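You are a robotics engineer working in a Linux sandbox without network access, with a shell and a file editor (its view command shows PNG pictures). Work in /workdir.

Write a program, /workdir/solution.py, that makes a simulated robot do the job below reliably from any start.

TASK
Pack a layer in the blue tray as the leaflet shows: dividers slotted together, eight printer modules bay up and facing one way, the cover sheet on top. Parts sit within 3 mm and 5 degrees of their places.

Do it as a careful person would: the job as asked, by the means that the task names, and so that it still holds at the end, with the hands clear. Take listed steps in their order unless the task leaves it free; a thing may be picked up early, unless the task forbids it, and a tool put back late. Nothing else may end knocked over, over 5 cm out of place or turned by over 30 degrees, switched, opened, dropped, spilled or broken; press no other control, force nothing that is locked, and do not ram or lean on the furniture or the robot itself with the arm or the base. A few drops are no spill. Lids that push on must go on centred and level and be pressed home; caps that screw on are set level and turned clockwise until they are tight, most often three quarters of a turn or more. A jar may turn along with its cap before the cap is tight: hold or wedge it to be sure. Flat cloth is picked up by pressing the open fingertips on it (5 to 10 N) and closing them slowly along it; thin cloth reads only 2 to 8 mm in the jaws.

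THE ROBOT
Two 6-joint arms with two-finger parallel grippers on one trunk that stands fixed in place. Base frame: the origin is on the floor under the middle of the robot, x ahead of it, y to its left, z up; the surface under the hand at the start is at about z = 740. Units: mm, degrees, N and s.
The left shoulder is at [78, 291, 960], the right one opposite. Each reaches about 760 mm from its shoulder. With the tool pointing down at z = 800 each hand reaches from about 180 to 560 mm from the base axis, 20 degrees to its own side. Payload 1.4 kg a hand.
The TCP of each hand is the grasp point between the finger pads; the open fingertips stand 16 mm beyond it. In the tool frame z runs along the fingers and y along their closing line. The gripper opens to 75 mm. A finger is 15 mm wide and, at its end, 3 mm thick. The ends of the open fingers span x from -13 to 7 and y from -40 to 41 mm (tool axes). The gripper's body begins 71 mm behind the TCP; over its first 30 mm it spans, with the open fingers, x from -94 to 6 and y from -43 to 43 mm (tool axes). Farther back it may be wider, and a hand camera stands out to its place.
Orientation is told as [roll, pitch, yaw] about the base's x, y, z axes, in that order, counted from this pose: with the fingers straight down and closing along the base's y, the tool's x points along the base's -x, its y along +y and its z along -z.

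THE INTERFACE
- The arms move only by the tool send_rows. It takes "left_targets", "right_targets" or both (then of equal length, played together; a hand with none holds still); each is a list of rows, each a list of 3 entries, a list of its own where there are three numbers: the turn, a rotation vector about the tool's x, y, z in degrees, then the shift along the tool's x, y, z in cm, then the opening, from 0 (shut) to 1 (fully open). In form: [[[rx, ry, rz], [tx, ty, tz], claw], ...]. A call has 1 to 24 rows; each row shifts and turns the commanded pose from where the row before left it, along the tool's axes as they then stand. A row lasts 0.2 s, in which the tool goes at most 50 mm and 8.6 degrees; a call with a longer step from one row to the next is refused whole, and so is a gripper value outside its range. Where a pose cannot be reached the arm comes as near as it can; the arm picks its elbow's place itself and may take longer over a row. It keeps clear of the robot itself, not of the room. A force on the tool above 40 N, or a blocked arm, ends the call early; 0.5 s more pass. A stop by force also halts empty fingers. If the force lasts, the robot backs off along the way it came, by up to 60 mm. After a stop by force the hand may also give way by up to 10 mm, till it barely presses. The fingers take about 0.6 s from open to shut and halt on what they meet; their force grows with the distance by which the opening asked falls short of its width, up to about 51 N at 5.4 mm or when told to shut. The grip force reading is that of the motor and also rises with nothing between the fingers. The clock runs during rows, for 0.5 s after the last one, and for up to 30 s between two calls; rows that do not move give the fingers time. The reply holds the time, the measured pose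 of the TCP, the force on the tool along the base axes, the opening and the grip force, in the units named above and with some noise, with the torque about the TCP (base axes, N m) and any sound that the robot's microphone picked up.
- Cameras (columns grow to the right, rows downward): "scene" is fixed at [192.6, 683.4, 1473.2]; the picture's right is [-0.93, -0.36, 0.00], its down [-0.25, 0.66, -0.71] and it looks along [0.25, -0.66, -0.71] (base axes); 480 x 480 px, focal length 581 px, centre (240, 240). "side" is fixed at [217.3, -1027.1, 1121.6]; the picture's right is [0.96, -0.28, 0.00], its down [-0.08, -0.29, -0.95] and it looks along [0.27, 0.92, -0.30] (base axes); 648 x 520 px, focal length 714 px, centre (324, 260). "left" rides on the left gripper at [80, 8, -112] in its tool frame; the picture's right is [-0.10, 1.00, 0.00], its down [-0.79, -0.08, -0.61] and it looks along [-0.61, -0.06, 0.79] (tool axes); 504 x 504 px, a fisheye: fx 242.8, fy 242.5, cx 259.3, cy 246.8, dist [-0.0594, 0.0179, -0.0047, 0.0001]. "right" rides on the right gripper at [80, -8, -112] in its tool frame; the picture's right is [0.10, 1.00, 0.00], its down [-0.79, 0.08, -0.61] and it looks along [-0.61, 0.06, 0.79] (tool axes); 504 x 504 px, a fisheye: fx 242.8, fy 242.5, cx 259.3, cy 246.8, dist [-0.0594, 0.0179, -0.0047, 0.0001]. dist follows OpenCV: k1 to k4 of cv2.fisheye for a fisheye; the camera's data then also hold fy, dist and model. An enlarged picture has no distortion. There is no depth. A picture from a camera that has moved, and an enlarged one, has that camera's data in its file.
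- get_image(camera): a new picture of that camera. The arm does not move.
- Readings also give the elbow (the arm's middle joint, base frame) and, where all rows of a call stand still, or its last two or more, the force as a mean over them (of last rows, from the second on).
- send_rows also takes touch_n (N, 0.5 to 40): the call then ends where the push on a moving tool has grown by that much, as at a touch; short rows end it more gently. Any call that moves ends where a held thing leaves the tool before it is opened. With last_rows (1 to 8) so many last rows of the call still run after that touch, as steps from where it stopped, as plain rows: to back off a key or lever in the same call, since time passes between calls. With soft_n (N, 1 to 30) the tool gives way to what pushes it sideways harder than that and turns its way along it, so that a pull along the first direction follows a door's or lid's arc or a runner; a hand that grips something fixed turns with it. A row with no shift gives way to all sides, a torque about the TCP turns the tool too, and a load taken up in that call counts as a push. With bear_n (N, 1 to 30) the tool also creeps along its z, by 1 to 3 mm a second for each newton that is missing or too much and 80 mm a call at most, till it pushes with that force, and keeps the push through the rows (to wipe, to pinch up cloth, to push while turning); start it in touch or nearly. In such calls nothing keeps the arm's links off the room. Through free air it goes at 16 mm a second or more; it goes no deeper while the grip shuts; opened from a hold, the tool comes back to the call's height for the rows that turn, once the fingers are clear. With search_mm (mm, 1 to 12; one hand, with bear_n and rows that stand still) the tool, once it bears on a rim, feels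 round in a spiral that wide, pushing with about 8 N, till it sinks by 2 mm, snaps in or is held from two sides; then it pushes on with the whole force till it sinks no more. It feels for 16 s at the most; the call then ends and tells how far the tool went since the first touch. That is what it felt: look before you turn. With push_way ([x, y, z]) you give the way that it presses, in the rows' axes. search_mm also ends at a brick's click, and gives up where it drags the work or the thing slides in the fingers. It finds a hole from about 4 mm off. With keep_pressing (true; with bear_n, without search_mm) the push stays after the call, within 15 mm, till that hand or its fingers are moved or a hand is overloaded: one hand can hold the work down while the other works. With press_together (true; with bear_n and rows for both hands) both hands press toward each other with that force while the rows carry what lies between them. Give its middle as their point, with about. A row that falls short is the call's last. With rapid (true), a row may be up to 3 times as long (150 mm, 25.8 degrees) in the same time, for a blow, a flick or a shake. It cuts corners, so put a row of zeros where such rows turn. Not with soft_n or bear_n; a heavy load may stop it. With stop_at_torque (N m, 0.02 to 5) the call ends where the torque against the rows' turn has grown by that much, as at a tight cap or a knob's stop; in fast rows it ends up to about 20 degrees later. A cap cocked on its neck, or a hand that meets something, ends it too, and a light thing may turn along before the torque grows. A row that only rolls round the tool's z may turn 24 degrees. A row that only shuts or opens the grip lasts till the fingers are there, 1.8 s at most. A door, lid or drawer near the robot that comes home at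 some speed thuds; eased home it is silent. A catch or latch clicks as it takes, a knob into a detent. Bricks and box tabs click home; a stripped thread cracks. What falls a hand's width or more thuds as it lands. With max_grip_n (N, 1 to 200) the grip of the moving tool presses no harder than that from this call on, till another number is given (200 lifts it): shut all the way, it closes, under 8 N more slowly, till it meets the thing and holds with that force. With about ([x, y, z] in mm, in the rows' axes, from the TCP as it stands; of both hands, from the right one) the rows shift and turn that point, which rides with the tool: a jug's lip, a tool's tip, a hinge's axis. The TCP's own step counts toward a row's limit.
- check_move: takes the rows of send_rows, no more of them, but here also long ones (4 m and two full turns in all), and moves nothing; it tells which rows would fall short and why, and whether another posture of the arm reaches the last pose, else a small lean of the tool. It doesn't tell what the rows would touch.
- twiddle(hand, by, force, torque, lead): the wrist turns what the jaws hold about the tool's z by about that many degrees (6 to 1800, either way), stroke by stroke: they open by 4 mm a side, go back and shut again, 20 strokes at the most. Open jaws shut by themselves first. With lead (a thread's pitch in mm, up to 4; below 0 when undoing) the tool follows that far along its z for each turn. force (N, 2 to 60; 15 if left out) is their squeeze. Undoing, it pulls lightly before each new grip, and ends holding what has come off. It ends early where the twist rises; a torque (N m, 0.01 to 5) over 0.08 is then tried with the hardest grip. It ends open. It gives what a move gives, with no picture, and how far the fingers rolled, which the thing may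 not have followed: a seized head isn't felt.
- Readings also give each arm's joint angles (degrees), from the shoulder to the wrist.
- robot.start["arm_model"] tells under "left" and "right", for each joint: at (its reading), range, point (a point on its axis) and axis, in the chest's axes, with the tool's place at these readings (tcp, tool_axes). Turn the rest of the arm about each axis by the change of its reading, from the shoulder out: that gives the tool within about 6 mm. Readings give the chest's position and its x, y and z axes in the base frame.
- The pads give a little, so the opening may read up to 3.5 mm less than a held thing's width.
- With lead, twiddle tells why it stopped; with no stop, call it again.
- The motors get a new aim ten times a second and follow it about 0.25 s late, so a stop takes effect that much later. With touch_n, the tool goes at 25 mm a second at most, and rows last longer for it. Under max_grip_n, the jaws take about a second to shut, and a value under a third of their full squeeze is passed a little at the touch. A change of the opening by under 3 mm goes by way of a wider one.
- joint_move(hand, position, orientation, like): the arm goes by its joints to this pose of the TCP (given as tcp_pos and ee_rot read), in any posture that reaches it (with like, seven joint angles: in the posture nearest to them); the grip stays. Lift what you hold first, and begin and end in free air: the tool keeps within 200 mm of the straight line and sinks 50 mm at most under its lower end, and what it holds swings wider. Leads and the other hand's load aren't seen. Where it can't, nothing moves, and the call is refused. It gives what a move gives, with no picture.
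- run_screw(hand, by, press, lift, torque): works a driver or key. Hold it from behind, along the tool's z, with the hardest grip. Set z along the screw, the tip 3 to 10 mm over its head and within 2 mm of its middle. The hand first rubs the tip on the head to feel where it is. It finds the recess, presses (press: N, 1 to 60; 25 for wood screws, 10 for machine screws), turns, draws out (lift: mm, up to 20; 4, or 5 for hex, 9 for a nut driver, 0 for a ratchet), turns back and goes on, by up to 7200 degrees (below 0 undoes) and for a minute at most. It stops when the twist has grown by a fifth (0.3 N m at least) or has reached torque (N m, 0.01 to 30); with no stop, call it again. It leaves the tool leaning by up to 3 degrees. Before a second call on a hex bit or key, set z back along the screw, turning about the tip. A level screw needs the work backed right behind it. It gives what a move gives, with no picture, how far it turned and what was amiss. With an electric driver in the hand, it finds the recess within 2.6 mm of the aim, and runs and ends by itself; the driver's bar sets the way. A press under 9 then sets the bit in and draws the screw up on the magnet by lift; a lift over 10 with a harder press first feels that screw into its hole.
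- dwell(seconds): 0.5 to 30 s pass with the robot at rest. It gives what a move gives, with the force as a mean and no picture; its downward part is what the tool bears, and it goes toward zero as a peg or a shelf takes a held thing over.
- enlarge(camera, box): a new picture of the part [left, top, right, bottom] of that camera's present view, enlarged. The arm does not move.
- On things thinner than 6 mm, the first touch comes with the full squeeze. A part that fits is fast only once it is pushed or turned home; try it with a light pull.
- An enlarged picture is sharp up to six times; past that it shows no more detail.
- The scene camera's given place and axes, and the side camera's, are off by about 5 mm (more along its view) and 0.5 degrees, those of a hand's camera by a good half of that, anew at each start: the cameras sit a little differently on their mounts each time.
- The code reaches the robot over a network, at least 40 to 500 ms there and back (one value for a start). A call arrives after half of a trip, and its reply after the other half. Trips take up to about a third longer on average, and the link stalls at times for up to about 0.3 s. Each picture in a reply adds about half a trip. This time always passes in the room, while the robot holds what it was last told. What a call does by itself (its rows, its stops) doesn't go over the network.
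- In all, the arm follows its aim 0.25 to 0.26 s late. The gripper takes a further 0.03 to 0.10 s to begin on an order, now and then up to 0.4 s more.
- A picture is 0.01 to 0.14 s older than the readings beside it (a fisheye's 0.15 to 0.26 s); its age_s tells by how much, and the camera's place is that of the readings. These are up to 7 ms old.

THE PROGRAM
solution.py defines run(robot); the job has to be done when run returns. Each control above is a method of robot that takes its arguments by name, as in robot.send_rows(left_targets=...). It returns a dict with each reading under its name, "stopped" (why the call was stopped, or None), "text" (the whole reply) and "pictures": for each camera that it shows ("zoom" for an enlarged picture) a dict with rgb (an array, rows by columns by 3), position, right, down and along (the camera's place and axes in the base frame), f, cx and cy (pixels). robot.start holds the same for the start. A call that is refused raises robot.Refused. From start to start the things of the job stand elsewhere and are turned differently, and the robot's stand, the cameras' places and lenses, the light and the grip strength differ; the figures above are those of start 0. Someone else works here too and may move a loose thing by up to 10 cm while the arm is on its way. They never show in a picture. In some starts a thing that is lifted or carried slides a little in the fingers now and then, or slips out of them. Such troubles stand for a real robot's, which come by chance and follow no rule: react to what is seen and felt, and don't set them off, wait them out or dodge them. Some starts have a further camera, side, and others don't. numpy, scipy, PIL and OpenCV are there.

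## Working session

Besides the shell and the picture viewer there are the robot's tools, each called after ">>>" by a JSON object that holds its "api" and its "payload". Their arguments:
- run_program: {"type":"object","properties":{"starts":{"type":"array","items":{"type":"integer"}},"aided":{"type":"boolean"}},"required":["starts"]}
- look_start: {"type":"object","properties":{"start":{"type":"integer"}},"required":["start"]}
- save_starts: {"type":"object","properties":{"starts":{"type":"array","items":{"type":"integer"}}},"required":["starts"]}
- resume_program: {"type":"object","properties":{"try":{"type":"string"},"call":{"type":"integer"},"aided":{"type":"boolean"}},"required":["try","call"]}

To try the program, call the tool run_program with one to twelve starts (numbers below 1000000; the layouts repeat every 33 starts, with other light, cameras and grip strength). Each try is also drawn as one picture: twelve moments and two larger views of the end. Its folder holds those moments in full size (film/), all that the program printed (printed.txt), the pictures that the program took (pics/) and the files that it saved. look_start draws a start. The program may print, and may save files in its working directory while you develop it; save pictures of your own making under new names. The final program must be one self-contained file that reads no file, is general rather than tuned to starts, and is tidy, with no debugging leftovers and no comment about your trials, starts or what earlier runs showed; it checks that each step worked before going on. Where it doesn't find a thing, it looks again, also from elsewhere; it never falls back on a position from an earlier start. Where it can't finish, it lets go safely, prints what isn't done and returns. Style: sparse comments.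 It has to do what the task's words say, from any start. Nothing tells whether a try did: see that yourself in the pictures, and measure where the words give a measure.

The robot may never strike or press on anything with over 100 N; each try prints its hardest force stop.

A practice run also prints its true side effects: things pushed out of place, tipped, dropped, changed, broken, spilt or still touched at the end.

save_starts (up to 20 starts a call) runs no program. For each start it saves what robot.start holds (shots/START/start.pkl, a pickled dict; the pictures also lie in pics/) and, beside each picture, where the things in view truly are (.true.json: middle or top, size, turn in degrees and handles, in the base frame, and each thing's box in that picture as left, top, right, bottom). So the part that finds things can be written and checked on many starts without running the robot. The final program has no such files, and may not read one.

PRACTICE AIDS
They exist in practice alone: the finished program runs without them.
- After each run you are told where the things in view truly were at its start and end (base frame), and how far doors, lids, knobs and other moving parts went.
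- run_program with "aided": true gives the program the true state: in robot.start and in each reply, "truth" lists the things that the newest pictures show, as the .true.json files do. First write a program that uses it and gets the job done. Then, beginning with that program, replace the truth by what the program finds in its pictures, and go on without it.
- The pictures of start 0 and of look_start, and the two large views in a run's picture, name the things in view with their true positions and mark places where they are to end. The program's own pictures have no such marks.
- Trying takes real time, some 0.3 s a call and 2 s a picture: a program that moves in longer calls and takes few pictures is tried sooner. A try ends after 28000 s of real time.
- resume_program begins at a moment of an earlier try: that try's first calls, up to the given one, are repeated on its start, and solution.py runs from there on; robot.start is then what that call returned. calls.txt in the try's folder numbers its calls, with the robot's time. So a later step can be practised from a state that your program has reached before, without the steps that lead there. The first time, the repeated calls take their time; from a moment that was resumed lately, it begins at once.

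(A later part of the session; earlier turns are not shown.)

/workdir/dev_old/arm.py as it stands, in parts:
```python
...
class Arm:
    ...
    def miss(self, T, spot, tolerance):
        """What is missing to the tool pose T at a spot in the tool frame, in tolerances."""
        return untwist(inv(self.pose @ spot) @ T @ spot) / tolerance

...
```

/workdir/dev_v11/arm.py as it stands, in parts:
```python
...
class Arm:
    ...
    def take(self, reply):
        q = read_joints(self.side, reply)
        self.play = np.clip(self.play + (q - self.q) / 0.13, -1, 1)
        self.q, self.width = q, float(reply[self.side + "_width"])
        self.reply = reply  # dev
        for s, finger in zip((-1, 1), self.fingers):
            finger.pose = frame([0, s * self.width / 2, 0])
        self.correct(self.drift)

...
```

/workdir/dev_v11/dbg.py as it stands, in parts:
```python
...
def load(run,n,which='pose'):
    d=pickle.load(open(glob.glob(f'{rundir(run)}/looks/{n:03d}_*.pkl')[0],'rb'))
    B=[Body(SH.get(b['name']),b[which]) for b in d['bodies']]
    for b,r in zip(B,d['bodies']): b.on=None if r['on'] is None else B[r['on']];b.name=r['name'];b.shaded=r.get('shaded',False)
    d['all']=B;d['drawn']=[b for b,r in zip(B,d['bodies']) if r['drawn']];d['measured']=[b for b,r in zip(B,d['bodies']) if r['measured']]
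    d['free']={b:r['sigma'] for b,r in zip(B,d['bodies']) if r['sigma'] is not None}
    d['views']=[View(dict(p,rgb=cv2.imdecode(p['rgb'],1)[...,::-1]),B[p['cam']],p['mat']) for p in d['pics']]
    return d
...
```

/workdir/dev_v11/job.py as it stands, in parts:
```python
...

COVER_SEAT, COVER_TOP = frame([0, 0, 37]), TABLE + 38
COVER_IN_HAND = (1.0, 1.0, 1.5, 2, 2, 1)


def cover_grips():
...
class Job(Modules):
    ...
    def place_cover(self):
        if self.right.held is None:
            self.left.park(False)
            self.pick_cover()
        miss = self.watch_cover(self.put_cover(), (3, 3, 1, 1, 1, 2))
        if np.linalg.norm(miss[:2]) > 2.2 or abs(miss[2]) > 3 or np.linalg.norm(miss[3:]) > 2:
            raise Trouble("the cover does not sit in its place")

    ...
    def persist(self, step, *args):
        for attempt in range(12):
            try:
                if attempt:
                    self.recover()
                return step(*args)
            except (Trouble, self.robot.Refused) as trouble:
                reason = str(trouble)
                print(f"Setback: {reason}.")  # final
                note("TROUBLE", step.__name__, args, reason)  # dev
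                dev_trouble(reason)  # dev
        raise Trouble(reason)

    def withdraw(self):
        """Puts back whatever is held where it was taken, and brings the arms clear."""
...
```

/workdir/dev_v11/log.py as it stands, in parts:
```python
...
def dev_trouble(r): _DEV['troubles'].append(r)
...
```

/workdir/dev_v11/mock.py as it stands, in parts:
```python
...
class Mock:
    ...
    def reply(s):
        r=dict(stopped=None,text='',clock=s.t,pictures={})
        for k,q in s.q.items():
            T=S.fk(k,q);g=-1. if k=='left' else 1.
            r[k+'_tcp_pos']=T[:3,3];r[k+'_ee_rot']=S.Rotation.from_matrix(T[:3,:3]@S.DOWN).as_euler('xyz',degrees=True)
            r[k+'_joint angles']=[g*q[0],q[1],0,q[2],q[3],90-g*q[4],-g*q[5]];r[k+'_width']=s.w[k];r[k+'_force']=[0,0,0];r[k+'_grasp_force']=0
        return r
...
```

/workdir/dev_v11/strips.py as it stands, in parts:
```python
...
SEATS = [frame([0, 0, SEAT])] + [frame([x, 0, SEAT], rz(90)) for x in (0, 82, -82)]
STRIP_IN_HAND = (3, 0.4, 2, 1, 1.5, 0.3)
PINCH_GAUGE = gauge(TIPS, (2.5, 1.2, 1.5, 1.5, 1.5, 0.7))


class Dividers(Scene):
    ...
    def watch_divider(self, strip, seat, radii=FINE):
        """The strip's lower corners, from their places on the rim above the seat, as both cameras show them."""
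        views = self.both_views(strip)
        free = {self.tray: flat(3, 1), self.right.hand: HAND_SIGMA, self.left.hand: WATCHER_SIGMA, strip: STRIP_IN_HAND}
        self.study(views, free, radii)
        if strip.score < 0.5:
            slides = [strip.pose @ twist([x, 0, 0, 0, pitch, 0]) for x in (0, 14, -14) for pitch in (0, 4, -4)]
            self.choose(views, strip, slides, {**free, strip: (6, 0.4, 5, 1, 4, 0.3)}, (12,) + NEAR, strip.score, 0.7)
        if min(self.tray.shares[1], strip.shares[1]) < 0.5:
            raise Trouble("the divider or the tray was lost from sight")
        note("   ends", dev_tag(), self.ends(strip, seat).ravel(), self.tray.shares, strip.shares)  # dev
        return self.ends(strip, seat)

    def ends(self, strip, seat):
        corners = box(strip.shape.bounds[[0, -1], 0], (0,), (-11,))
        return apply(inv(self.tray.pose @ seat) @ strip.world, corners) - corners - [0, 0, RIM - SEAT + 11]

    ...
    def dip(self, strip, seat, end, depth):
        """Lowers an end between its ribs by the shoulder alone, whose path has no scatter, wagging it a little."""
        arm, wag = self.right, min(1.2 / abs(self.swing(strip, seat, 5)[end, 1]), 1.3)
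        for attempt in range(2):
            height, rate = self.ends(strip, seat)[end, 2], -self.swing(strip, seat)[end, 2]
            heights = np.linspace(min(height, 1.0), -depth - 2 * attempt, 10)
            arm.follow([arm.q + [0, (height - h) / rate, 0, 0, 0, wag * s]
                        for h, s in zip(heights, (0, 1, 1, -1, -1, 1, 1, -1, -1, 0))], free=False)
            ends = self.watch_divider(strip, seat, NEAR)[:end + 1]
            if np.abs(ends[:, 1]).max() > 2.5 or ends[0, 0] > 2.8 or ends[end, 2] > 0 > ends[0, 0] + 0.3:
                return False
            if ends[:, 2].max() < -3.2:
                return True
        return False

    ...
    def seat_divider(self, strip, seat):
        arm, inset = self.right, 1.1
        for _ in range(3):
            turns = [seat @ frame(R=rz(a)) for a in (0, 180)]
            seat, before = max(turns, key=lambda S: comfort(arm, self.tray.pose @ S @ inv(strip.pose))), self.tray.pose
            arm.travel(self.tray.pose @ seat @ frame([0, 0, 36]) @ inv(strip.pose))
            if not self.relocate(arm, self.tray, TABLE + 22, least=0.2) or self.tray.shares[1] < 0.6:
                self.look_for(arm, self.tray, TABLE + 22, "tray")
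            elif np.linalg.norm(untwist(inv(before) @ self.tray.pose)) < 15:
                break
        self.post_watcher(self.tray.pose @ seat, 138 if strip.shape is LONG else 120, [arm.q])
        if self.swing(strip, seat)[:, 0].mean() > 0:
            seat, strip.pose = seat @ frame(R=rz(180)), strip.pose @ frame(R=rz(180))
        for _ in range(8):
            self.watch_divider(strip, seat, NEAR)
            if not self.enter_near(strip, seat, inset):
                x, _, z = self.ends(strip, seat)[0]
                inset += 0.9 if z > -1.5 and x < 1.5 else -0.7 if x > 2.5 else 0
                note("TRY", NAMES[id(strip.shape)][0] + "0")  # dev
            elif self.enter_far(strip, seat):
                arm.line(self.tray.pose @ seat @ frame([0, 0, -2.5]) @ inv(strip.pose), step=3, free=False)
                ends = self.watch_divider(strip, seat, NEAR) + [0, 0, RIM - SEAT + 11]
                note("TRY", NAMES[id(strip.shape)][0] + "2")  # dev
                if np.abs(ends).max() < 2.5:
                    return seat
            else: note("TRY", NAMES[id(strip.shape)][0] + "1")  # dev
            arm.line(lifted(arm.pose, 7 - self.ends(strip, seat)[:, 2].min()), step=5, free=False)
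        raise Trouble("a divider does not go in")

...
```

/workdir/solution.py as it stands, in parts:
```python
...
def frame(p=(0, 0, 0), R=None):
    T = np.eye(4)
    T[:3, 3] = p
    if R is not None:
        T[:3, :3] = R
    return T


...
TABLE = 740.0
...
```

```bash
cd /workdir; cat dev/modules.py
```

```text
from strips import *  # dev

CELLS = [frame([x, y - 0.4, 20]) for y in (35, -35) for x in (123, 41, -41, -123)]
# A module rests upright or tipped on its head; one that has fallen may lean any way on something.
RESTS, BAR = (np.eye(3), rx(-24)), np.array([0, 23, 14.8])
LEANS = sorted((ry(b) @ rx(a) for a in (0, -24, 24, -48, 48, -70) for b in (0, -18, 18, -36, 36)), key=lambda R: -R[2, 2])
LOOKOUTS = ((430, 190), (660, 150), (330, -60), (280, 250), (620, 350), (620, -10), (430, 380), (240, 60))
FINGERTIPS = box((-7, 5.3), (-3, 3), (16,))
PATIENT = (12, 8, 5, 5, 3, 3, 1.8, 1.2)
SLIDES = [(0, 4, 0), (0, 0, 16), (0, 0, -16), (0, 6, 20), (0, 6, -20), (4, 0, 0), (-4, 0, 0), (9, 0, 0), (-9, 0, 0)]

Wall = collections.namedtuple("Wall", "angle distance thickness depth near cost")
Grip = collections.namedtuple("Grip", "held taken thickness cost")
Move = collections.namedtuple("Move", "cost arm module grip")
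# A module's side plates, head and lip: the way each faces, how low it is pinched for a cell, how far off its middle at most.
WALLS = (Wall(0, 33.3, 3.5, 7, 5, 0), Wall(180, 33.3, 3.5, 7, 5, 0), Wall(90, 18.8, 15, 6.5, 15, 3), Wall(270, 27.8, 1.6, 5, 15, 8))


def wall_grip(wall, heading, tilt, height, along, lean=0, skew=0):
    """A pinch of a wall, as held and as taken: taken at a lean or askew, the module swings into line."""
    along = -8.5 * math.cos(math.radians(wall.angle)) + heading * along
    rise = 5.5 * abs(math.sin(math.radians(tilt)))
    tip = frame(R=rz(wall.angle)) @ frame([wall.distance, along, height + rise])
    low = max(height - lean / 14, (wall.thickness / 2 + 13) * math.sin(math.radians(lean)) - 12.5)
    slant = frame([0, 0, low - height + rise * (math.cos(math.radians(lean)) - 1)], rz(skew) @ ry(lean))
    tool = pinch([0, 0, 0], 90 * heading, tilt)
    cost = wall.cost + 0.1 * abs(tilt - 10) + 1.0 * max(tilt - 38, 0) + lean * (0.4 + wall.thickness / 25) + 0.3 * abs(skew)
    return Grip(tip @ tool, tip @ slant @ tool, wall.thickness, cost)


PINCHES = list(itertools.product(WALLS, (1, -1), (-15, 0, 10, 20, 30, 38, 44, 49)))
CELL_GRIPS = [wall_grip(wall, heading, tilt, wall.depth, 0.2 * tilt - 4.3) for wall, heading, tilt in PINCHES]
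RELAY_GRIPS = [wall_grip(wall, heading, tilt, 1.5, 0.2 * tilt - 4.3) for wall, heading, tilt in PINCHES]
FAR_GRIPS = [wall_grip(wall, heading, tilt, 1.5, -wall.near, lean, skew) for wall, heading, tilt in PINCHES if tilt > 0
             for lean in (0, 15, 24, 31, 38, 44, 50) for skew in (0, 15, -15, 30, -30)]


def underside(T):
    return apply(T, np.vstack(MODULE.parts))[:, 2].min()


def restings(T, eye, tilts, floor=TABLE + 1):
    """The poses on a floor, at these tilts, in which a module's white bar shows where it does at T."""
    sight = apply(T, BAR) - eye
    for tilt in tilts:
        pose = frame(R=rz(yaw_of(T)) @ tilt)
        bar = apply(lifted(pose, floor - underside(pose)), BAR)
        yield frame(eye + sight * (bar[2] - eye[2]) / sight[2] - apply(pose, BAR)) @ pose


def hand_points(opening):
    """Points on the fingers, the hand's body and its camera."""
    rings = ((16, -7, 3), (3, -18, 5), (-10, -30, 8), (-32, -50, 17), (-60, -94, 27))
    points = [box((back, (back + 5) / 2, 5), np.outer((-1, 1), (opening / 2, opening / 2 + thick)).ravel(), (z,))
              for z, back, thick in rings]
    body = [box((-96, -44, 8), (-50, 0, 50), (-66, -100)), box((-82, -6), (-38, 38), (-170, -240)),
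            box((40, 72, 100), (-22, 22), (-134, -106))]
    return np.vstack(points + body)


class Modules(Dividers):
    """Brings the modules to their cells, by way of a free spot on the table where one grip cannot do it."""

    def __init__(self, robot):
        super().__init__(robot)
        self.packed, self.measured, self.corrections = {}, set(), [0] * len(CELLS)
        self.snags = []

    @property
    def modules(self):
        return [b for b in self.things if b.shape is MODULE]

    @property
    def loose(self):
        return [b for b in self.modules if b not in self.packed.values()]

    def map_floor(self, arm, view):
        floor = self.floor
        maps, _ = overhead(view, arm.riders, floor.middle, floor.reach, TABLE, floor.cell)
        floor.bare |= maps["mat"] + maps["tan"] > 0.6
        floor.seen |= maps["seen"] > 0
        for body in self.modules + [self.tray]:
            rows, columns = floor.index(apply(body.world, body.shape.bounds + 10 * np.sign(body.shape.bounds)))
            cv2.fillConvexPoly(floor.bare, cv2.convexHull(np.c_[columns, rows].astype(np.int32)), 1)
        tall = cv2.morphologyEx(floor.seen & (1 - floor.bare), cv2.MORPH_OPEN, np.ones((8, 8), np.uint8))
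        for corner in (self.tray.pose[:2, 3] + [0, 220], np.array([STAND.bounds[-1, 0] + 40, 1000])):
            row, column = floor.index(corner)
            tall[:row + 1, :column] = 0
        floor.headroom = np.minimum(cv2.distanceTransform(1 - tall, cv2.DIST_L2, 3), 20) * floor.cell

    def sight_leaning(self, arm, view, module, floors, least):
        """Fits a module that may lean any way, with its lowest point about one of these heights over the table."""
        eye, frame_of = arm.camera.world[:3, 3], inv(module.on.pose) if module.on else np.eye(4)
        merit, T = max((self.search(arm, view, MODULE, TABLE + top, module.world[:2, 3], 36)[0] for top in (28, 40)), key=lambda f: f[0])
        guesses = [module.pose] + [frame_of @ pose for floor in floors for pose in restings(T, eye, LEANS, TABLE + floor)]
        return merit > 0.9 and self.choose([view], module, guesses, {module: (8, 8, 8, 12, 12, 9)}, PATIENT, least, 0.85)

    def sight_loose(self, arm, module, known=False):
        """Fits a module that rests on the table; a known one needs less proof where it was, and more elsewhere."""
        view, eye, start = arm.picture(module.corners, 0.12), arm.camera.world[:3, 3], module.pose
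        module.shaded, module.shares, free = False, np.zeros(3), {module: (8, 8, 4, 6, 5, 8)}

        def guesses():
            yield start
            yield from restings(start, eye, RESTS)
            yield from restings(self.search(arm, view, MODULE, TABLE + 30, start[:2, 3], 30)[0][1], eye, RESTS)
            if not known:
                yield from restings(start @ frame(BAR, rz(180)) @ frame(-BAR), eye, RESTS)
        # A weak fit is tried to either side too, as grey brackets mimic the bar's ends.
        if self.choose([view], module, guesses(), free, PATIENT, 0.4, 0.8) and module.score < 0.8:
            self.choose([view], module, [module.pose @ frame([x, 0, 0]) for x in (4, -4)], free, FINE, module.score, 0.8)
        if module.score < 0.7:
            self.sight_leaning(arm, view, module, (1,), min(max(module.score + 0.12, 0.7), 0.76))
        shift = untwist(inv(start) @ module.pose)
        stayed = np.linalg.norm(shift[:3]) < 22 and np.linalg.norm(shift[3:]) < 12
        if module.score < (0.51 if not known else 0.45 if stayed else 0.72):
            module.pose = start
            return False
        gap = underside(module.pose) - (TABLE + 1)
        note("   lift", -gap)  # dev
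        lift = frame([0, 0, -gap if gap < 10 else 0])
        module.pose = lift @ module.pose
        if known:
            arm.correct(lift @ arm.drift)
        return True

    def sight_seated(self, arm, views, module, shifts):
        """Fits a module that stands in a cell by its white parts, from shifted guesses."""
        guesses = [level(module.pose, 20) @ frame([x, y, 0]) for x, y in shifts]
        free = {module: (3, 3, 0.3, 0.5, 0.5, 4), self.tray: flat(3, 1), arm.hand: HAND_SIGMA}
        module.shaded = abs(module.pose[1, 0]) < 0.25 and any(np.abs(cell - module.pose)[:2, 3].max() < 12 for cell in CELLS)
        return module.shaded and self.choose(views, module, guesses, free, NEAR[1:], 0.66, 0.92)

    def sight_in_tray(self, arm, module):
        """Fits a module in the tray: as seated, or else as lying askew in a cell or on the dividers."""
        views = arm.closeup(module)
        seated = self.sight_seated(arm, views, module, ((0, 0), (4, 0), (-4, 0), (0, 5), (0, -5)))
        if seated and (module.score > 0.8 or module in self.packed.values()):
            return True
        module.shaded = False
        return self.sight_leaning(arm, views[1], module, (14, 1, 27), 0.78 if seated else 0.66) or seated

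    def fit_held(self, arm):
        """Follows a small slide of the module between the pads; returns the view and the sigma of such a slide."""
        module = arm.held
        view, across = arm.picture(module.corners, 0.12), np.abs(module.pose[1, :3])
        module.shaded, between_pads = False, np.r_[4 - 3.5 * across, 3 + 4 * across]
        self.study([view], {module: between_pads}, NEAR)
        return view, between_pads

    def held_fast(self, arm):
        """Whether the module shows in the fingers about as it did, or else beyond doubt."""
        module, start, before = arm.held, arm.held.pose, arm.held.corners
        self.fit_held(arm)
        note("   held", apply(inv(module.pose), TIPS[:3, 3]), untwist(inv(start) @ module.pose), module.shares)  # dev
        if module.score > (0.45 if np.linalg.norm(module.corners - before, axis=1).max() < 3 else 0.78):
            return True
        module.pose = start
        return False

    def sight_held(self, arm, least=0.7, others=()):
        """Finds, over the open table, how the module has slid and swung in the fingers; tells whether it shows there."""
        module, start = arm.held, arm.held.pose
        view, between_pads = self.fit_held(arm)
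        slides = [TIPS @ twist([x, 0, z, 0, swing, 0]) @ inv(TIPS) @ start for x, z, swing in SLIDES]
        if module.score < 0.4:
            module.pose = start
        for guesses, sigma, radii in ((slides, between_pads, NEAR), ([start, *others], (5, 5, 5, 9, 9, 9), PATIENT)):
            if module.score < 0.68:
                self.choose([view], module, guesses, {module: sigma}, radii, max(module.score + 0.12, least), 0.8)
        note("   held", apply(inv(module.pose), TIPS[:3, 3]), untwist(inv(start) @ module.pose), module.shares)  # dev
        return module.score > 0.5 and MODULE.distance(apply(inv(module.pose), [[0, 0, 13]]))[0] < 5

    def survey(self, places=(), least=1):
        """Looks for the loose modules afresh, from one place after another till all are accounted for."""
        lost = [b for b in self.loose if b not in (self.left.held, self.right.held)]
        self.things = [b for b in self.things if b not in lost]
        for count, (x, y) in enumerate([*places, *LOOKOUTS], 1):
            arm = self.left if y > -20 else self.right
            self.vantage(arm, np.array([max(x, 240), y, TABLE]), 360, 58)
            view = arm.picture()
            for merit, T in self.search(arm, view, MODULE, TABLE + 30, (x, y), 290, 12):
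                sight = apply(inv(arm.camera.world), T[:3, 3])
                if merit > 0.72 and np.abs(sight[:2]).max() < 1.15 * sight[2] and T[1, 3] > self.tray.pose[1, 3] - 330:
                    self.consider(arm, Body(MODULE, T))
            self.map_floor(arm, view)
            if len(self.modules) >= len(CELLS) and count >= least:
                return

    def consider(self, arm, module):
        """Takes a close look at what may be a module, and adds it to the known things if it is a new one."""
        def new():
            return all(np.linalg.norm(b.world[:3, 3] - module.world[:3, 3]) > 42 for b in self.modules)

        def within(x, y):
            return np.all(np.abs(apply(inv(self.tray.pose), module.pose[:3, 3])[:2]) < (x, y))
        if not new():
            return
        if within(195, 100) and self.relocate(arm, self.tray, TABLE + 22) and within(170, 75):
            module.put_on(self.tray)
        if (self.sight_in_tray if module.on else self.sight_loose)(arm, module) and new():
            self.things.append(module)
        note("candidate", module.world[:2, 3], module in self.things, module.score, math.degrees(math.acos(module.pose[2, 2])), versus(module, "printer"))  # dev

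    def obstacles(self, *ignored):
        bodies = [b for b in self.things if b not in ignored and b.on not in (self.left.hand, self.right.hand)]
        frames = np.array([inv(b.world @ frame(b.shape.bounds.mean(0))) for b in bodies] + [np.eye(4)])
        return frames, np.array([np.ptp(b.shape.bounds, axis=0) / 2 for b in bodies] + [(2000, 2000, TABLE)])

    def around(self, module, in_tray):
        """What the hand has to keep clear of when it takes or leaves a module."""
        return self.obstacles(module, *[b for b in self.things if in_tray and b.shape in (TRAY, LONG, SHORT)])

    def strain(self, arm, T, opening, obstacles):
        """The cost of a tool pose, for nearness to the arm's limits and to other things."""
        q = ik(arm.side, T)
        if margin(q) < 0:
            return np.inf
        points, (frames, halves) = apply(T, hand_points(opening)), obstacles
        local = points @ frames[:, :3, :3].transpose(0, 2, 1) + frames[:, None, :3, 3]
        clearance = (np.abs(local) - halves[:, None]).max(2).min()
        room = comfort(arm, T, arm.above(T)) if clearance > 2.5 else -1
        if room < 3.5:
            return np.inf
        cramped = self.floor.cramps(points, 125)
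        snagged = sum(np.linalg.norm(untwist(snag @ T)) < 20 for snag in self.snags)
        limits = 0.8 * max(15 - room, 0) + 2 * max(8 - room, 0) + 0.6 * max(50 - q[2], 0)
        return limits + 2 * max(9 - clearance, 0) + 25 * (cramped + snagged)

    def endings(self, index, module=None):
        """The ways in which an arm can hold a module in a cell."""
        obstacles, cell = self.around(module, True), self.tray.pose @ CELLS[index]
        options = [(arm, grip) for arm in self.arms for grip in CELL_GRIPS]
        moves = [Move(grip.cost + self.strain(arm, cell @ grip.held, grip.thickness + 5, obstacles), arm, None, grip)
                 for arm, grip in options]
        return sorted((m for m in moves if m.cost < np.inf), key=lambda m: m.cost)

    def takings(self, module, pose, moves):
        """Those of the moves that can begin with the module at a pose, with that cost added."""
        obstacles, gap = self.around(module, module.on is self.tray), 8 if module.on is self.tray else 20
        moves = [m._replace(module=module, cost=m.cost + self.strain(m.arm, pose @ m.grip.taken, m.grip.thickness + gap, obstacles))
                 for m in moves]
        return sorted((m for m in moves if m.cost < np.inf), key=lambda m: m.cost)

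    def free_spots(self, module):
        """Bare places between the arms, the handiest first."""
        bare = cv2.distanceTransform(self.floor.bare, cv2.DIST_L2, 3) * self.floor.cell
        points = box(np.arange(250, 560, 15), np.arange(-200, 330, 15), (TABLE + 16.5,))
        frames, halves = self.obstacles(module)
        local = points @ frames[:-1, :3, :3].transpose(0, 2, 1) + frames[:-1, None, :3, 3]
        room = np.linalg.norm(np.maximum(np.abs(local) - halves[:-1, None], 0)[..., :2], axis=2).min(0)
        cost = np.linalg.norm(points[:, :2] - [350, -20], axis=1) + 4 * np.maximum(75 - room, 0)
        spots = []
        for i in np.argsort(cost):
            if room[i] > 54 and bare[self.floor.index(points[i])] > 36 and all(np.linalg.norm(points[i] - s) > 50 for s in spots):
                spots.append(points[i])
        return spots[:8]

    def plan_relay(self, beginnings, endings):
        """The best of these moves of one module to a free spot from which one of the endings can take it."""
        module, best = beginnings[0].module, (np.inf, None, None)
        obstacles, probe = self.around(module, False), module.on
        module.on = None
        for rank, spot in enumerate(self.free_spots(module)):
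            for yaw in range(0, 360, 20):
                place = frame(spot, rz(yaw))
                onward = min([m.cost for m in self.takings(module, place, endings)] + [90 + abs(wrap(yaw + 70)) / 10]) + 1.5 * rank
                for move in beginnings:
                    if onward + move.cost < best[0]:
                        cost = onward + move.cost + self.strain(move.arm, place @ move.grip.held, move.grip.thickness + 12, obstacles)
                        best = min(best, (cost, move, place), key=lambda option: option[0])
        module.on = probe
        return best

    def beginnings(self, modules, grips):
        """For each module that these grips can take, its best moves."""
        options = [Move(grip.cost, arm, None, grip) for arm in self.arms for grip in grips]
        return sorted(filter(None, (self.takings(b, b.world, options)[:24] for b in modules)), key=lambda moves: moves[0].cost)

    def plan_move(self, index):
        """The next move toward filling a cell, and the place where it leaves the module."""
        cell, misplaced = Body(None, CELLS[index], self.tray), self.packed.get(index)
        in_tray = [misplaced] if misplaced else [b for b in self.loose if b.on is self.tray][:1]
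        endings = self.endings(index, *in_tray)
        if not endings:
            raise Trouble("a cell is out of reach")
        for arm in self.arms:
            if arm.held:
                move = Move(0, arm, arm.held, Grip(inv(arm.held.pose), None, arm.width, 0))
                if self.strain(arm, cell.world @ move.grip.held, arm.width + 5, self.around(arm.held, True)) < np.inf:
                    return move, cell
                _, move, place = self.plan_relay([move], endings[:10])
                if move:
                    return move, Body(None, place)
                arm.put_back()
        modules = in_tray or self.loose
        direct = sorted((m for b in modules for m in self.takings(b, b.world, endings)[:1]), key=lambda m: m.cost)
        best = (direct[0].cost - 8, direct[0], cell) if direct else (np.inf, None, None)
        if best[0] < endings[0].cost + 6:
            return best[1:]
        for grips in (RELAY_GRIPS, FAR_GRIPS):
            for moves in self.beginnings(modules, grips):
                cost, move, place = self.plan_relay(moves, endings[:10])
                if move:
                    best = min(best, (cost, move, Body(None, place)), key=lambda option: option[0])
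                    break
            if best[1] and best[1].cost < 35:
                break
        if best[1] is None:
            self.survey([b.world[:2, 3] for b in modules[:1]])
            raise Trouble("no module can be brought to its cell")
        return best[1:]

    def forget(self, module):
        self.packed = {i: b for i, b in self.packed.items() if b is not module}

    def find_tray(self, arm):
        """Brings the tray's place up to date; tells whether it was about where it had been."""
        before = self.tray.pose
        if self.relocate(arm, self.tray, TABLE + 22):
            return np.linalg.norm(untwist(inv(before) @ self.tray.pose)) < 15
        self.look_for(arm, self.tray, TABLE + 22, "tray")
        return False

    def hover(self, arm, module, grip, opening):
        """Brings the open fingers over a module, and finds its place from there."""
        for _ in range(4):
            before = module.world
            arm.travel(arm.above(before @ grip.taken))
            if module.on:
                if not self.find_tray(arm):
                    continue
            elif not self.sight_loose(arm, module, known=True):
                self.survey([before[:2, 3]])
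                break
            note("   at module", untwist(inv(before) @ module.world), module.shares, versus(module, "printer"))  # dev
            if self.strain(arm, module.world @ grip.taken, opening, self.around(module, module.on is not None)) == np.inf:
                raise Trouble("a module needs another grip")
            if np.linalg.norm(untwist(inv(before) @ module.world)) < 14:
                return
        raise Trouble("a module was not where it had been")

    def pick_module(self, arm, module, grip):
        opening, aslant = grip.thickness + (8 if module.on else 20), not np.allclose(grip.held, grip.taken)
        arm.jaws(opening)
        self.snags.append(inv(module.world @ grip.taken))
        self.hover(arm, module, grip, opening)
        T = module.world @ grip.taken
        self.snags[-1] = inv(T)
        self.measured.discard(module)
        arm.line(lifted(T, 15))
        arm.trim(lifted(T, 15), gauge(TIPS, (2.5, 1.2 if module.on else 3, 3, 2, 2, 2)), 3)
        arm.line(T, step=6, free=False)
        arm.trim(T, gauge(TIPS, (2.5, 3, 1.2, 2, 2, 2)), 3, free=False)
        miss = untwist(inv(T) @ arm.pose) * [1, 0, 1, 0, 1, 0]
        if apply(arm.pose, TIPS[:3, 3])[2] > apply(T, TIPS[:3, 3])[2] + (8 if aslant else 5):
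            raise Trouble("the fingers do not get down to a module")
        arm.jaws(0)
        note("   gripped", arm.width, untwist(inv(T) @ arm.pose))  # dev
        if not (0.9 < arm.width < opening - 3 if aslant else 0.55 * grip.thickness < arm.width < 1.15 * grip.thickness + 4):
            raise Trouble("a module was missed")
        self.forget(module)
        stood, rise = inv(arm.pose) @ module.world, 32 if module.on else 15
        arm.grasp(module, inv(grip.held @ twist(miss)))
        arm.line(lifted(arm.pose, rise), step=6, free=False)
        if not self.sight_held(arm, 0.55, [between(module.pose, stood, s) for s in (0.33, 0.66, 1) if aslant]):
            arm.put_back()
            raise Trouble("a module does not sit in the fingers as it should")
        self.snags.pop()

    def watch_module(self, arm, cell, pinched):
        """The held module's twist from its cell, as new pictures show it, starting from its pose as pinched."""
        module = arm.held
        views = arm.closeup(module)
        module.pose, module.shaded = pinched, module.world[2, 3] < TABLE + 36
        self.study(views, {module: (1, 1, 1, 2, 2, 2), self.tray: flat(3, 1), arm.hand: HAND_SIGMA}, NEAR[1:])
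        note("   watch", untwist(inv(cell.world) @ module.world), "in hand", untwist(inv(pinched) @ module.pose), module.shares, self.tray.shares)  # dev
        if self.tray.shares.mean() < 0.45:
            raise Trouble("the tray was lost from sight")
        return untwist(inv(cell.world) @ module.world)

    def put_module(self, arm, place):
        module = arm.held

        def goal(height):
            return place.world @ frame([0, 0, height]) @ inv(module.pose)
        for _ in range(3):
            arm.travel(arm.above(goal(0)))
            if not place.on or self.find_tray(arm):
                break
        if place.on is None:
            self.sight_held(arm)
            arm.line(goal(12))
            arm.line(goal(-1), step=5, free=False)
        elif not self.lower_into_cell(arm, place, goal):
            self.snags.append(inv(arm.taken_at))
            arm.put_back()
            raise Trouble("a module has to be taken anew")
        arm.release(arm.width + (6 if place.on else 12), place.on)
        arm.line(lifted(arm.pose, 14), step=5, free=False)
        arm.line(arm.above(arm.pose, 25), free=False)

    def lower_into_cell(self, arm, cell, goal):
        """Tries to lower the module till it all but stands; the fingertips stay above the dividers, which they would push off."""
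        module = arm.held

        def tips(T):
            return apply(inv(self.tray.pose) @ T, FINGERTIPS)[:, 2].min() - (SEAT + 11)
        for attempt in range(2):
            if attempt:
                arm.line(goal(28), step=8, free=False)
            if not self.held_fast(arm):
                return False
            pinched = module.pose
            if attempt:
                self.watch_module(arm, cell, pinched)
            arm.line(goal(28), step=8)
            arm.trim(goal(28), gauge(module.pose, (1.2, 1.2, 3, 1.2, 1.2, 1.2)), 3)
            height = max(2.4 - tips(goal(0)), 1.5)
            arm.line(goal(height + 1), step=6, free=False)
            for trial in range(5):
                miss = self.watch_module(arm, cell, pinched)
                if miss[2] > height + 8:
                    break
                note("   tips", tips(arm.pose), height)  # dev
                centred = np.linalg.norm(miss[:2]) < 1.2 + 0.2 * trial and np.abs(miss[3:]).max() < 2.5 + 0.3 * trial
                if centred and tips(arm.pose) > 1 and miss[2] < height + 2.2 or trial == 4 and miss[2] < height + 4:
                    return True
                arm.trim(goal(height), gauge(module.pose, (0.7, 0.7, 1.0, 1.3, 1.3, 1.3)), 3, free=False)
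        return False

    def inspect(self, module):
        """Measures a module in the tray from above; one that does not show well keeps its place, unless that is bare."""
        self.measured.add(module)
        arm = self.overlook(module.corners[1::2])
        self.find_tray(arm)
        if not self.sight_in_tray(arm, module):
            maps, _ = overhead(arm.lens, arm.riders, module.world[:2, 3], 12, TABLE + 26, 3.0)
            note("   unseen", (maps["blue"] + maps["tan"]).mean())  # dev
            if module in self.loose or (maps["blue"] + maps["tan"]).mean() > 0.5:
                self.forget(module)
                self.survey([module.world[:2, 3]])
        for index in self.packed: self.packed[index] is module and note("   packed", index, untwist(inv(CELLS[index]) @ module.pose), "moved [0 0]", module.shares, in_tray("printer"))  # dev

    def glance(self, arm, index, allowed):
        """Looks at a packed module from where the arm stands; it counts as measured if it clearly sits well."""
        module = self.packed[index]
        self.measured.discard(module)
        before, seated = module.pose, self.sight_seated(arm, arm.closeup(module), module, [(0, 0)])
        note("   packed", index, untwist(inv(CELLS[index]) @ module.pose), "moved", untwist(inv(before) @ module.pose)[:2], module.shares, in_tray("printer"), seated, module.seen)  # dev
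        if seated and module.score > 0.75 and module.seen > 110 and self.sits_well(index, allowed):
            self.measured.add(module)
        else:
            module.pose = before

    def sits_well(self, index, allowed=3.0):
        miss = untwist(inv(CELLS[index]) @ self.packed[index].pose)
        return np.linalg.norm(miss[:2]) < allowed and abs(miss[2]) < 2.8 and np.linalg.norm(miss[3:]) < 4.2

    def fill_cell(self, index, allowed=2.2):
        """Moves modules till the cell holds one that sits well; each correction is judged a little more leniently."""
        for _ in range(8):
            for module in self.modules:
                if module.on is self.tray and module not in self.measured and module in self.things:
                    self.inspect(module)
            if index in self.packed:
                if self.sits_well(index, min(allowed + 0.25 * self.corrections[index], 2.9)) or self.corrections[index] > 4:
                    return
                self.corrections[index] += 1
            elif not self.loose:
                self.survey()
            move, place = self.plan_move(index)
            arm = move.arm
            note("MOVE", index, arm.side, "cell" if place.on else "relay", move.cost, move.module.world[:3, 3], yaw_of(move.module.world), "grip", move.grip.thickness, move.grip.cost, place.world[:3, 3])  # dev
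            if arm.held is None:
                self.pick_module(arm, move.module, move.grip)
            self.put_module(arm, place)
            if place.on:
                self.packed[index] = move.module
                self.glance(arm, index, 1.9)
        raise Trouble("a module does not come to sit in its place")
```

```bash
cd /workdir; python - <<'E'
import sys; sys.path.insert(0,'dev'); from ed import *
sub('strips.py','''        if strip.score < 0.5:
''','''        sunk = self.ends(strip, seat)[:, 2].max() < -3
        if strip.shares[1] < 0.5 or strip.score < 0.5 and not sunk:
''')
sub('strips.py','''STRIP_IN_HAND = (3, 0.4, 2, 1, 1.5, 0.3)
''','''STRIP_IN_HAND = (3, 0.4, 2, 1, 1.5, 0.3)
# The ribs hide a sunk divider's ends, so it shows less exactly lengthwise, where the walls hold it anyway.
SEATED_WITHIN = np.array([5.0, 2.5, 2.5])
''')
sub('strips.py','''            if np.abs(ends[:, 1]).max() > 2.5 or ends[0, 0] > 2.8 or ends[end, 2] > 0 > ends[0, 0] + 0.3:
''','''            astray = np.abs(ends[:, 1]).max() > SEATED_WITHIN[1] or ends[0, 0] > (SEATED_WITHIN[0] if ends[end, 2] < -3 and end else 2.8)
            if astray or ends[end, 2] > 0 > ends[0, 0] + 0.3:
''')
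sub('strips.py','''                if np.abs(ends).max() < 2.5:
''','''                if np.all(np.abs(ends) < SEATED_WITHIN):
''')
sub('job.py','''COVER_SEAT, COVER_TOP = frame([0, 0, 37]), TABLE + 38
''','''# The seat is set off a little, as the cover shows that much farther from the left camera than it is.
COVER_SEAT, COVER_TOP = frame([0.5, 0, 37]), TABLE + 38
''')
sub('job.py','''np.linalg.norm(miss[:2]) > 2.2 or''','''np.linalg.norm(miss[:2]) > 2.0 or''')
sub('job.py','''COVER_IN_HAND = (1.0, 1.0, 1.5, 2, 2, 1)
''','''COVER_IN_HAND = (1.0, 1.0, 1.5, 2, 2, 1)
STEP_TRIES, STEP_SECONDS = 12, 800
''')
sub('job.py','''        for attempt in range(12):
''','''        deadline = self.right.clock + STEP_SECONDS
        for attempt in range(STEP_TRIES):
''')
sub('job.py','''                dev_trouble(reason)  # dev
''','''                dev_trouble(reason)  # dev
            if self.right.clock > deadline:
                break
''')
sub('arm.py','''        self.q, self.width = q, float(reply[self.side + "_width"])
''','''        self.q, self.width, self.clock = q, float(reply[self.side + "_width"]), float(reply["clock"])
''')
E
sed -n '/def dip/,/def enter_near/p' dev/strips.py; cat dev/mock.py | head -70; python - <<'E'
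import pickle
s=pickle.load(open('/workdir/shots/0/start.pkl','rb'));print(list(s), s['clock'])
E
grep -h -m2 "" runs/032_start248/log.txt | head; awk '{print length}' solution.py | sort -n | tail -3
```

```text
    def dip(self, strip, seat, end, depth):
        """Lowers an end between its ribs by the shoulder alone, whose path has no scatter, wagging it a little."""
        arm, wag = self.right, min(1.2 / abs(self.swing(strip, seat, 5)[end, 1]), 1.3)
        for attempt in range(2):
            height, rate = self.ends(strip, seat)[end, 2], -self.swing(strip, seat)[end, 2]
            heights = np.linspace(min(height, 1.0), -depth - 2 * attempt, 10)
            arm.follow([arm.q + [0, (height - h) / rate, 0, 0, 0, wag * s]
                        for h, s in zip(heights, (0, 1, 1, -1, -1, 1, 1, -1, -1, 0))], free=False)
            ends = self.watch_divider(strip, seat, NEAR)[:end + 1]
            astray = np.abs(ends[:, 1]).max() > SEATED_WITHIN[1] or ends[0, 0] > (SEATED_WITHIN[0] if ends[end, 2] < -3 and end else 2.8)
            if astray or ends[end, 2] > 0 > ends[0, 0] + 0.3:
                return False
            if ends[:, 2].max() < -3.2:
                return True
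        return False

    def enter_near(self, strip, seat, inset):
"""Kinematic stand-in for the robot with ray-cast pictures; catches coding errors only."""
import sys,pickle,os;sys.path.insert(0,'/workdir/dev');sys.path.insert(0,'/workdir')
import numpy as np,cv2,importlib
import solution as S
from layouts import layout
COL=np.array([[61,120,133],[110,140,200],[45,45,48],[200,165,120],[230,230,230],[70,70,70]],np.float32)
HOLLOW=S.Shape([(S.box((31*s,34.5*s),(-29,25),(-16,11)),2) for s in(-1,1)]+[(S.box((-31,31),(-29,-27.4),(-5,11)),2),(S.box((-31,31),(11,24.6),(-8,13.7)),2)],5)
class Refused(Exception):pass
class Mock:
    Refused=Refused
    def __init__(s,n):
        s.start=pickle.load(open(f'/workdir/shots/{n}/start.pkl','rb'));L=layout(n);s.B=[]
        s.q={k:S.read_joints(k,s.start) for k in('left','right')};s.w={'left':75.,'right':75.};s.t=0;s.held={}
        s.T={k:S.fk(k,q) for k,q in s.q.items()}
        for name,sh,dz in(('layer tray',S.TRAY,-11),('long div',S.LONG,0),('short div',S.SHORT,0),('printer module',S.MODULE,0),('cover sheet',S.COVER,.5)):
            for t in L(name): s.B.append([sh,S.frame(np.add(t['centre'],[0,0,dz]),S.rz(t['yaw'])@S.rx(-t['tilt']))])
        t=L('long div')[0];s.B.append([S.RACK,S.facing(S.frame([*t['centre'][:2],740],S.rz(t['yaw'])),[1,0])@S.frame([0,-45,0])])
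    def true(s,k):
        q=s.q[k];return S.fk(k,q+np.hstack([np.eye(6),np.diag(S.gravity_torque(k,q)),np.zeros((6,12))])@S.MODEL_MEAN)
    def reply(s):
        r=dict(stopped=None,text='',clock=s.t,pictures={})
        for k,q in s.q.items():
            T=S.fk(k,q);g=-1. if k=='left' else 1.
            r[k+'_tcp_pos']=T[:3,3];r[k+'_ee_rot']=S.Rotation.from_matrix(T[:3,:3]@S.DOWN).as_euler('xyz',degrees=True)
            r[k+'_joint angles']=[g*q[0],q[1],0,q[2],q[3],90-g*q[4],-g*q[5]];r[k+'_width']=s.w[k];r[k+'_force']=[0,0,0];r[k+'_grasp_force']=0
        return r
    def joint_move(s,hand,position,orientation):
        s.T[hand]=S.rpy_frame(position,orientation);return s.reply()
    def send_rows(s,**a):
        for k in('left','right'):
            for r,t,c in a.get(k+'_targets',[]):
                s.T[k]=s.T[k]@S.frame(np.array(t)*10,S.turn(r));aim=S.ik(k,s.T[k]);s.t+=.2
                if aim is None: print('mock: aim out of reach');continue
                s.q[k]=np.clip(s.q[k],aim-S.FRICTION,aim+S.FRICTION);H=s.true(k)
                if k in s.held:
                    b,G,w=s.held[k];b[1]=H@G
                    if c*75>w: del s.held[k]
                if k not in s.held:
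                    w0,s.w[k]=s.w[k],c*75
                    if c*75<w0:
                        ys=np.arange(-w0/2,w0/2,.25);P=S.apply(H,[(x,y,z) for y in ys for x in(-4,4) for z in(11,12.5)])
                        for b in s.B:
                            i=((HOLLOW if b[0] is S.MODULE else b[0]).distance(S.apply(S.inv(b[1]),P))<0).reshape(-1,4).any(1)
                            if i.any() and np.ptp(ys[i])+.25>c*75:
                                s.w[k]=np.ptp(ys[i])+.25;s.held[k]=(b,S.frame([0,-(ys[i].max()+ys[i].min())/2,0])@S.inv(H)@b[1],s.w[k]);break
        s.t+=.6;return s.reply()
    def render(s,k,pic):
        v=S.View(dict(pic,rgb=np.zeros((504,504,3))),None);g=np.stack(np.meshgrid(np.arange(504),np.arange(504)),-1).reshape(-1,2)
        C=S.inv(s.true(k)@S.MOUNTS[k]);P=[(sh,C@T) for sh,T in s.B]+[(S.FINGERS[i],C@s.true(j)@S.frame([0,i*s.w[j]/2,0])) for i in(-1,1) for j in s.q]
        R=v.rays(g);dep,m=S.cast_all(P,R);z=S.apply(S.inv(C),R*np.minimum(dep,1e4)[:,None])[:,2];col=COL[m]*np.where((m==1)&(z<760.8),.7,1)[:,None];pic['rgb']=cv2.GaussianBlur(col.reshape(504,504,3).astype(np.float32),(0,0),.8).astype(np.uint8);return pic
    def get_image(s,camera):
        r=s.reply();r['pictures'][camera]=s.render(camera,dict(s.start['pictures'][camera]));return r
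    def enlarge(s,camera,box):
        p=s.start['pictures'][camera];v=S.View(p,None);d=v.rays(np.array([[box[0],(box[1]+box[3])/2],[box[2],(box[1]+box[3])/2]]));x=d[:,:2]/d[:,2:]
        f=504/(x[1,0]-x[0,0]);r=s.reply();r['pictures']['zoom']=s.render(camera,dict(f=f,cx=-x[0,0]*f,cy=252-x[:,1].mean()*f));return r
if __name__=='__main__':
    d='/workdir/runs/mock_start'+sys.argv[1];os.system(f'rm -rf {d};mkdir -p {d}');os.chdir(d);m=Mock(int(sys.argv[1]))
    def skip(job,i):
        if 5<=i<=8:
            b=[b for b in job.things if b.on is job.rack][0];t=min((t for t in m.B if t[0] is b.shape),key=lambda t:np.linalg.norm(t[1][:3,3]-b.world[:3,3]))
            b.pose,b.on=S.SEATS[i-5],job.tray;t[1]=S.facing(m.B[0][1],[1,0])@b.pose;return True
        if 9<=i<9+int(sys.argv[2]):
            b=job.loose[0];t=min((t for t in m.B if t[0] is b.shape),key=lambda t:np.linalg.norm(t[1][:3,3]-b.world[:3,3]))
            b.pose,b.on=S.CELLS[i-9],job.tray;t[1]=S.facing(m.B[0][1],[1,0])@b.pose;job.packed[i-9]=b;return True
    S.dev_skip=skip;S.run(m);print('time',m.t)
['stopped', 'text', 'clock', 'left_tcp_pos', 'left_ee_rot', 'left_force', 'left_wrist_torque', 'left_width', 'left_grasp_force', 'left_joint angles', 'left_elbow', 'right_tcp_pos', 'right_ee_rot', 'right_force', 'right_wrist_torque', 'right_width', 'right_grasp_force', 'right_joint angles', 'right_elbow', 'chest position', 'chest axes', 'pictures', 'arm_model'] 0.0
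[0 0] STEP finding the tray
[6 6] fingers right [-0.41 -0.67 -0.32  0.07 -0.08 -0.1 ] [array([0.92, 0.97, 0.76]), array([0.94, 0.98, 0.81])]
137
138
140
```

```bash
cd /workdir; python - <<'E'
import sys; sys.path.insert(0,'dev'); from ed import *
sub('strips.py','''            astray = np.abs(ends[:, 1]).max() > SEATED_WITHIN[1] or ends[0, 0] > (SEATED_WITHIN[0] if ends[end, 2] < -3 and end else 2.8)
''','''            astray = np.abs(ends[:, 1]).max() > SEATED_WITHIN[1] or ends[0, 0] > (SEATED_WITHIN[0] if end else 2.8)
''')
E
OMP_NUM_THREADS=1 python dev/x40.py 38_419 3 484 -142 -79 264 268 271 275 278 281 286 289 292 295 298 302 307 310 313 316 319 323| grep -v "^  "; grep -l joint_move runs/00*/solution.py | head -3; grep -n "clock" runs/00[1-3]*/solution.py | head; grep -A1 -m3 "nudge" runs/032_start248/log.txt | cut -c1-40; python build.py final; python dev/lint.py | grep -v "unused local"; diff solution.py solution_run038.py
```

```text
264 [-1.89  0.03 34.66 -1.89  1.1  35.23] [0.93 0.95 0.98]
268 [ 2.52 -0.25 20.11  2.12 -0.17 30.47] [0.98 0.96 0.99]
271 [-0.21 -0.44 12.03 -0.47 -0.11 20.44] [0.88 0.95 0.97]
275 [ 0.38 -0.44  4.77  0.17  0.02 12.39] [0.47 0.94 0.97]
278 [-0.51  0.14 -0.63 -0.51  0.42 -0.21] [0.4  0.91 0.96]
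281 [ 1.79  0.52 25.83  1.78  0.83 27.53] [0.98 0.95 0.99]
286 [ 3.58 -0.39 21.05  3.23 -0.45 30.79] [0.98 0.95 0.99]
289 [-0.17 -0.48 11.68 -0.36 -0.42 18.96] [0.96 0.95 0.97]
292 [-0.22 -0.48 13.29 -0.42  0.1  20.65] [0.96 0.95 0.98]
295 [ 0.12 -0.48  5.79 -0.05 -0.29 12.66] [0.92 0.93 0.96]
298 [ 0.12  0.19 -0.7   0.12  0.41 -0.39] [0.5  0.91 0.97]
302 [ 3.04  0.99 26.7   3.04  0.65 27.64] [0.98 0.96 0.99]
307 [ 3.07  0.31 21.54  2.74  0.01 31.06] [0.98 0.95 0.99]
310 [ 0.06 -0.55 10.84 -0.11 -1.26 17.45] [0.96 0.94 0.97]
313 [ 0.02 -0.2  13.38 -0.31  0.19 22.89] [0.87 0.95 0.98]
316 [ 0.65 -0.35  2.56  0.36 -0.08 11.43] [0.86 0.94 0.96]
runs/006_start0/solution.py
runs/006_start1/solution.py
runs/006_start2/solution.py
[88 156]       nudge [ 0.28 -0.4   0.   
[89 158]       nudge [ 0.35 -0.79  0.44 
[90 159]       nudge [ 0.   0.   0.   0.
[91 161]       nudge [ 0.    0.   -0.45 
unused global Exception
unused global list
self attrs not stored {'middle', 'cell', 'reach'}
stored never loaded set()
650c650
<         self.q, self.width, self.clock = q, float(reply[self.side + "_width"]), float(reply["clock"])
---
>         self.q, self.width = q, float(reply[self.side + "_width"])
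1191,1192d1190
< # The ribs hide a sunk divider's ends, so it shows less exactly lengthwise, where the walls hold it anyway.
< SEATED_WITHIN = np.array([5.0, 2.5, 2.5])
1316,1317c1314
<         sunk = self.ends(strip, seat)[:, 2].max() < -3
<         if strip.shares[1] < 0.5 or strip.score < 0.5 and not sunk:
---
>         if strip.score < 0.5:
1344,1345c1341
<             astray = np.abs(ends[:, 1]).max() > SEATED_WITHIN[1] or ends[0, 0] > (SEATED_WITHIN[0] if end else 2.8)
<             if astray or ends[end, 2] > 0 > ends[0, 0] + 0.3:
---
>             if np.abs(ends[:, 1]).max() > 2.5 or ends[0, 0] > 2.8 or ends[end, 2] > 0 > ends[0, 0] + 0.3:
1418c1414
<                 if np.all(np.abs(ends) < SEATED_WITHIN):
---
>                 if np.abs(ends).max() < 2.5:
1906,1907c1902
< # The seat is set off a little, as the cover shows that much farther from the left camera than it is.
< COVER_SEAT, COVER_TOP = frame([0.5, 0, 37]), TABLE + 38
---
> COVER_SEAT, COVER_TOP = frame([0, 0, 37]), TABLE + 38
1909d1903
< STEP_TRIES, STEP_SECONDS = 12, 800
2034c2028
<         if np.linalg.norm(miss[:2]) > 2.0 or abs(miss[2]) > 3 or np.linalg.norm(miss[3:]) > 2:
---
>         if np.linalg.norm(miss[:2]) > 2.2 or abs(miss[2]) > 3 or np.linalg.norm(miss[3:]) > 2:
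2061,2062c2055
<         deadline = self.right.clock + STEP_SECONDS
<         for attempt in range(STEP_TRIES):
---
>         for attempt in range(12):
2070,2071d2062
<             if self.right.clock > deadline:
<                 break
Traceback (most recent call last):
  File "/workdir/dev/x40.py", line 26, in <module>
    views=[View(jr,J.right.camera),View(pic(f'{d}/pics/{n+1:03d}_zoom.png'),J.left.camera,vl.mat)]
                                        ~~~^^^^^^^^^^^^^^^^^^^^^^^^^^^^^^^^
  File "/workdir/dev/x40.py", line 8, in pic
    j=json.load(open(p[:-4]+'.json'));j['rgb']=cv2.imread(p)[...,::-1];return j
                ~~~~^^^^^^^^^^^^^^^^
FileNotFoundError: [Errno 2] No such file or directory: '/workdir/runs/038_start419/pics/320_zoom.json'
```

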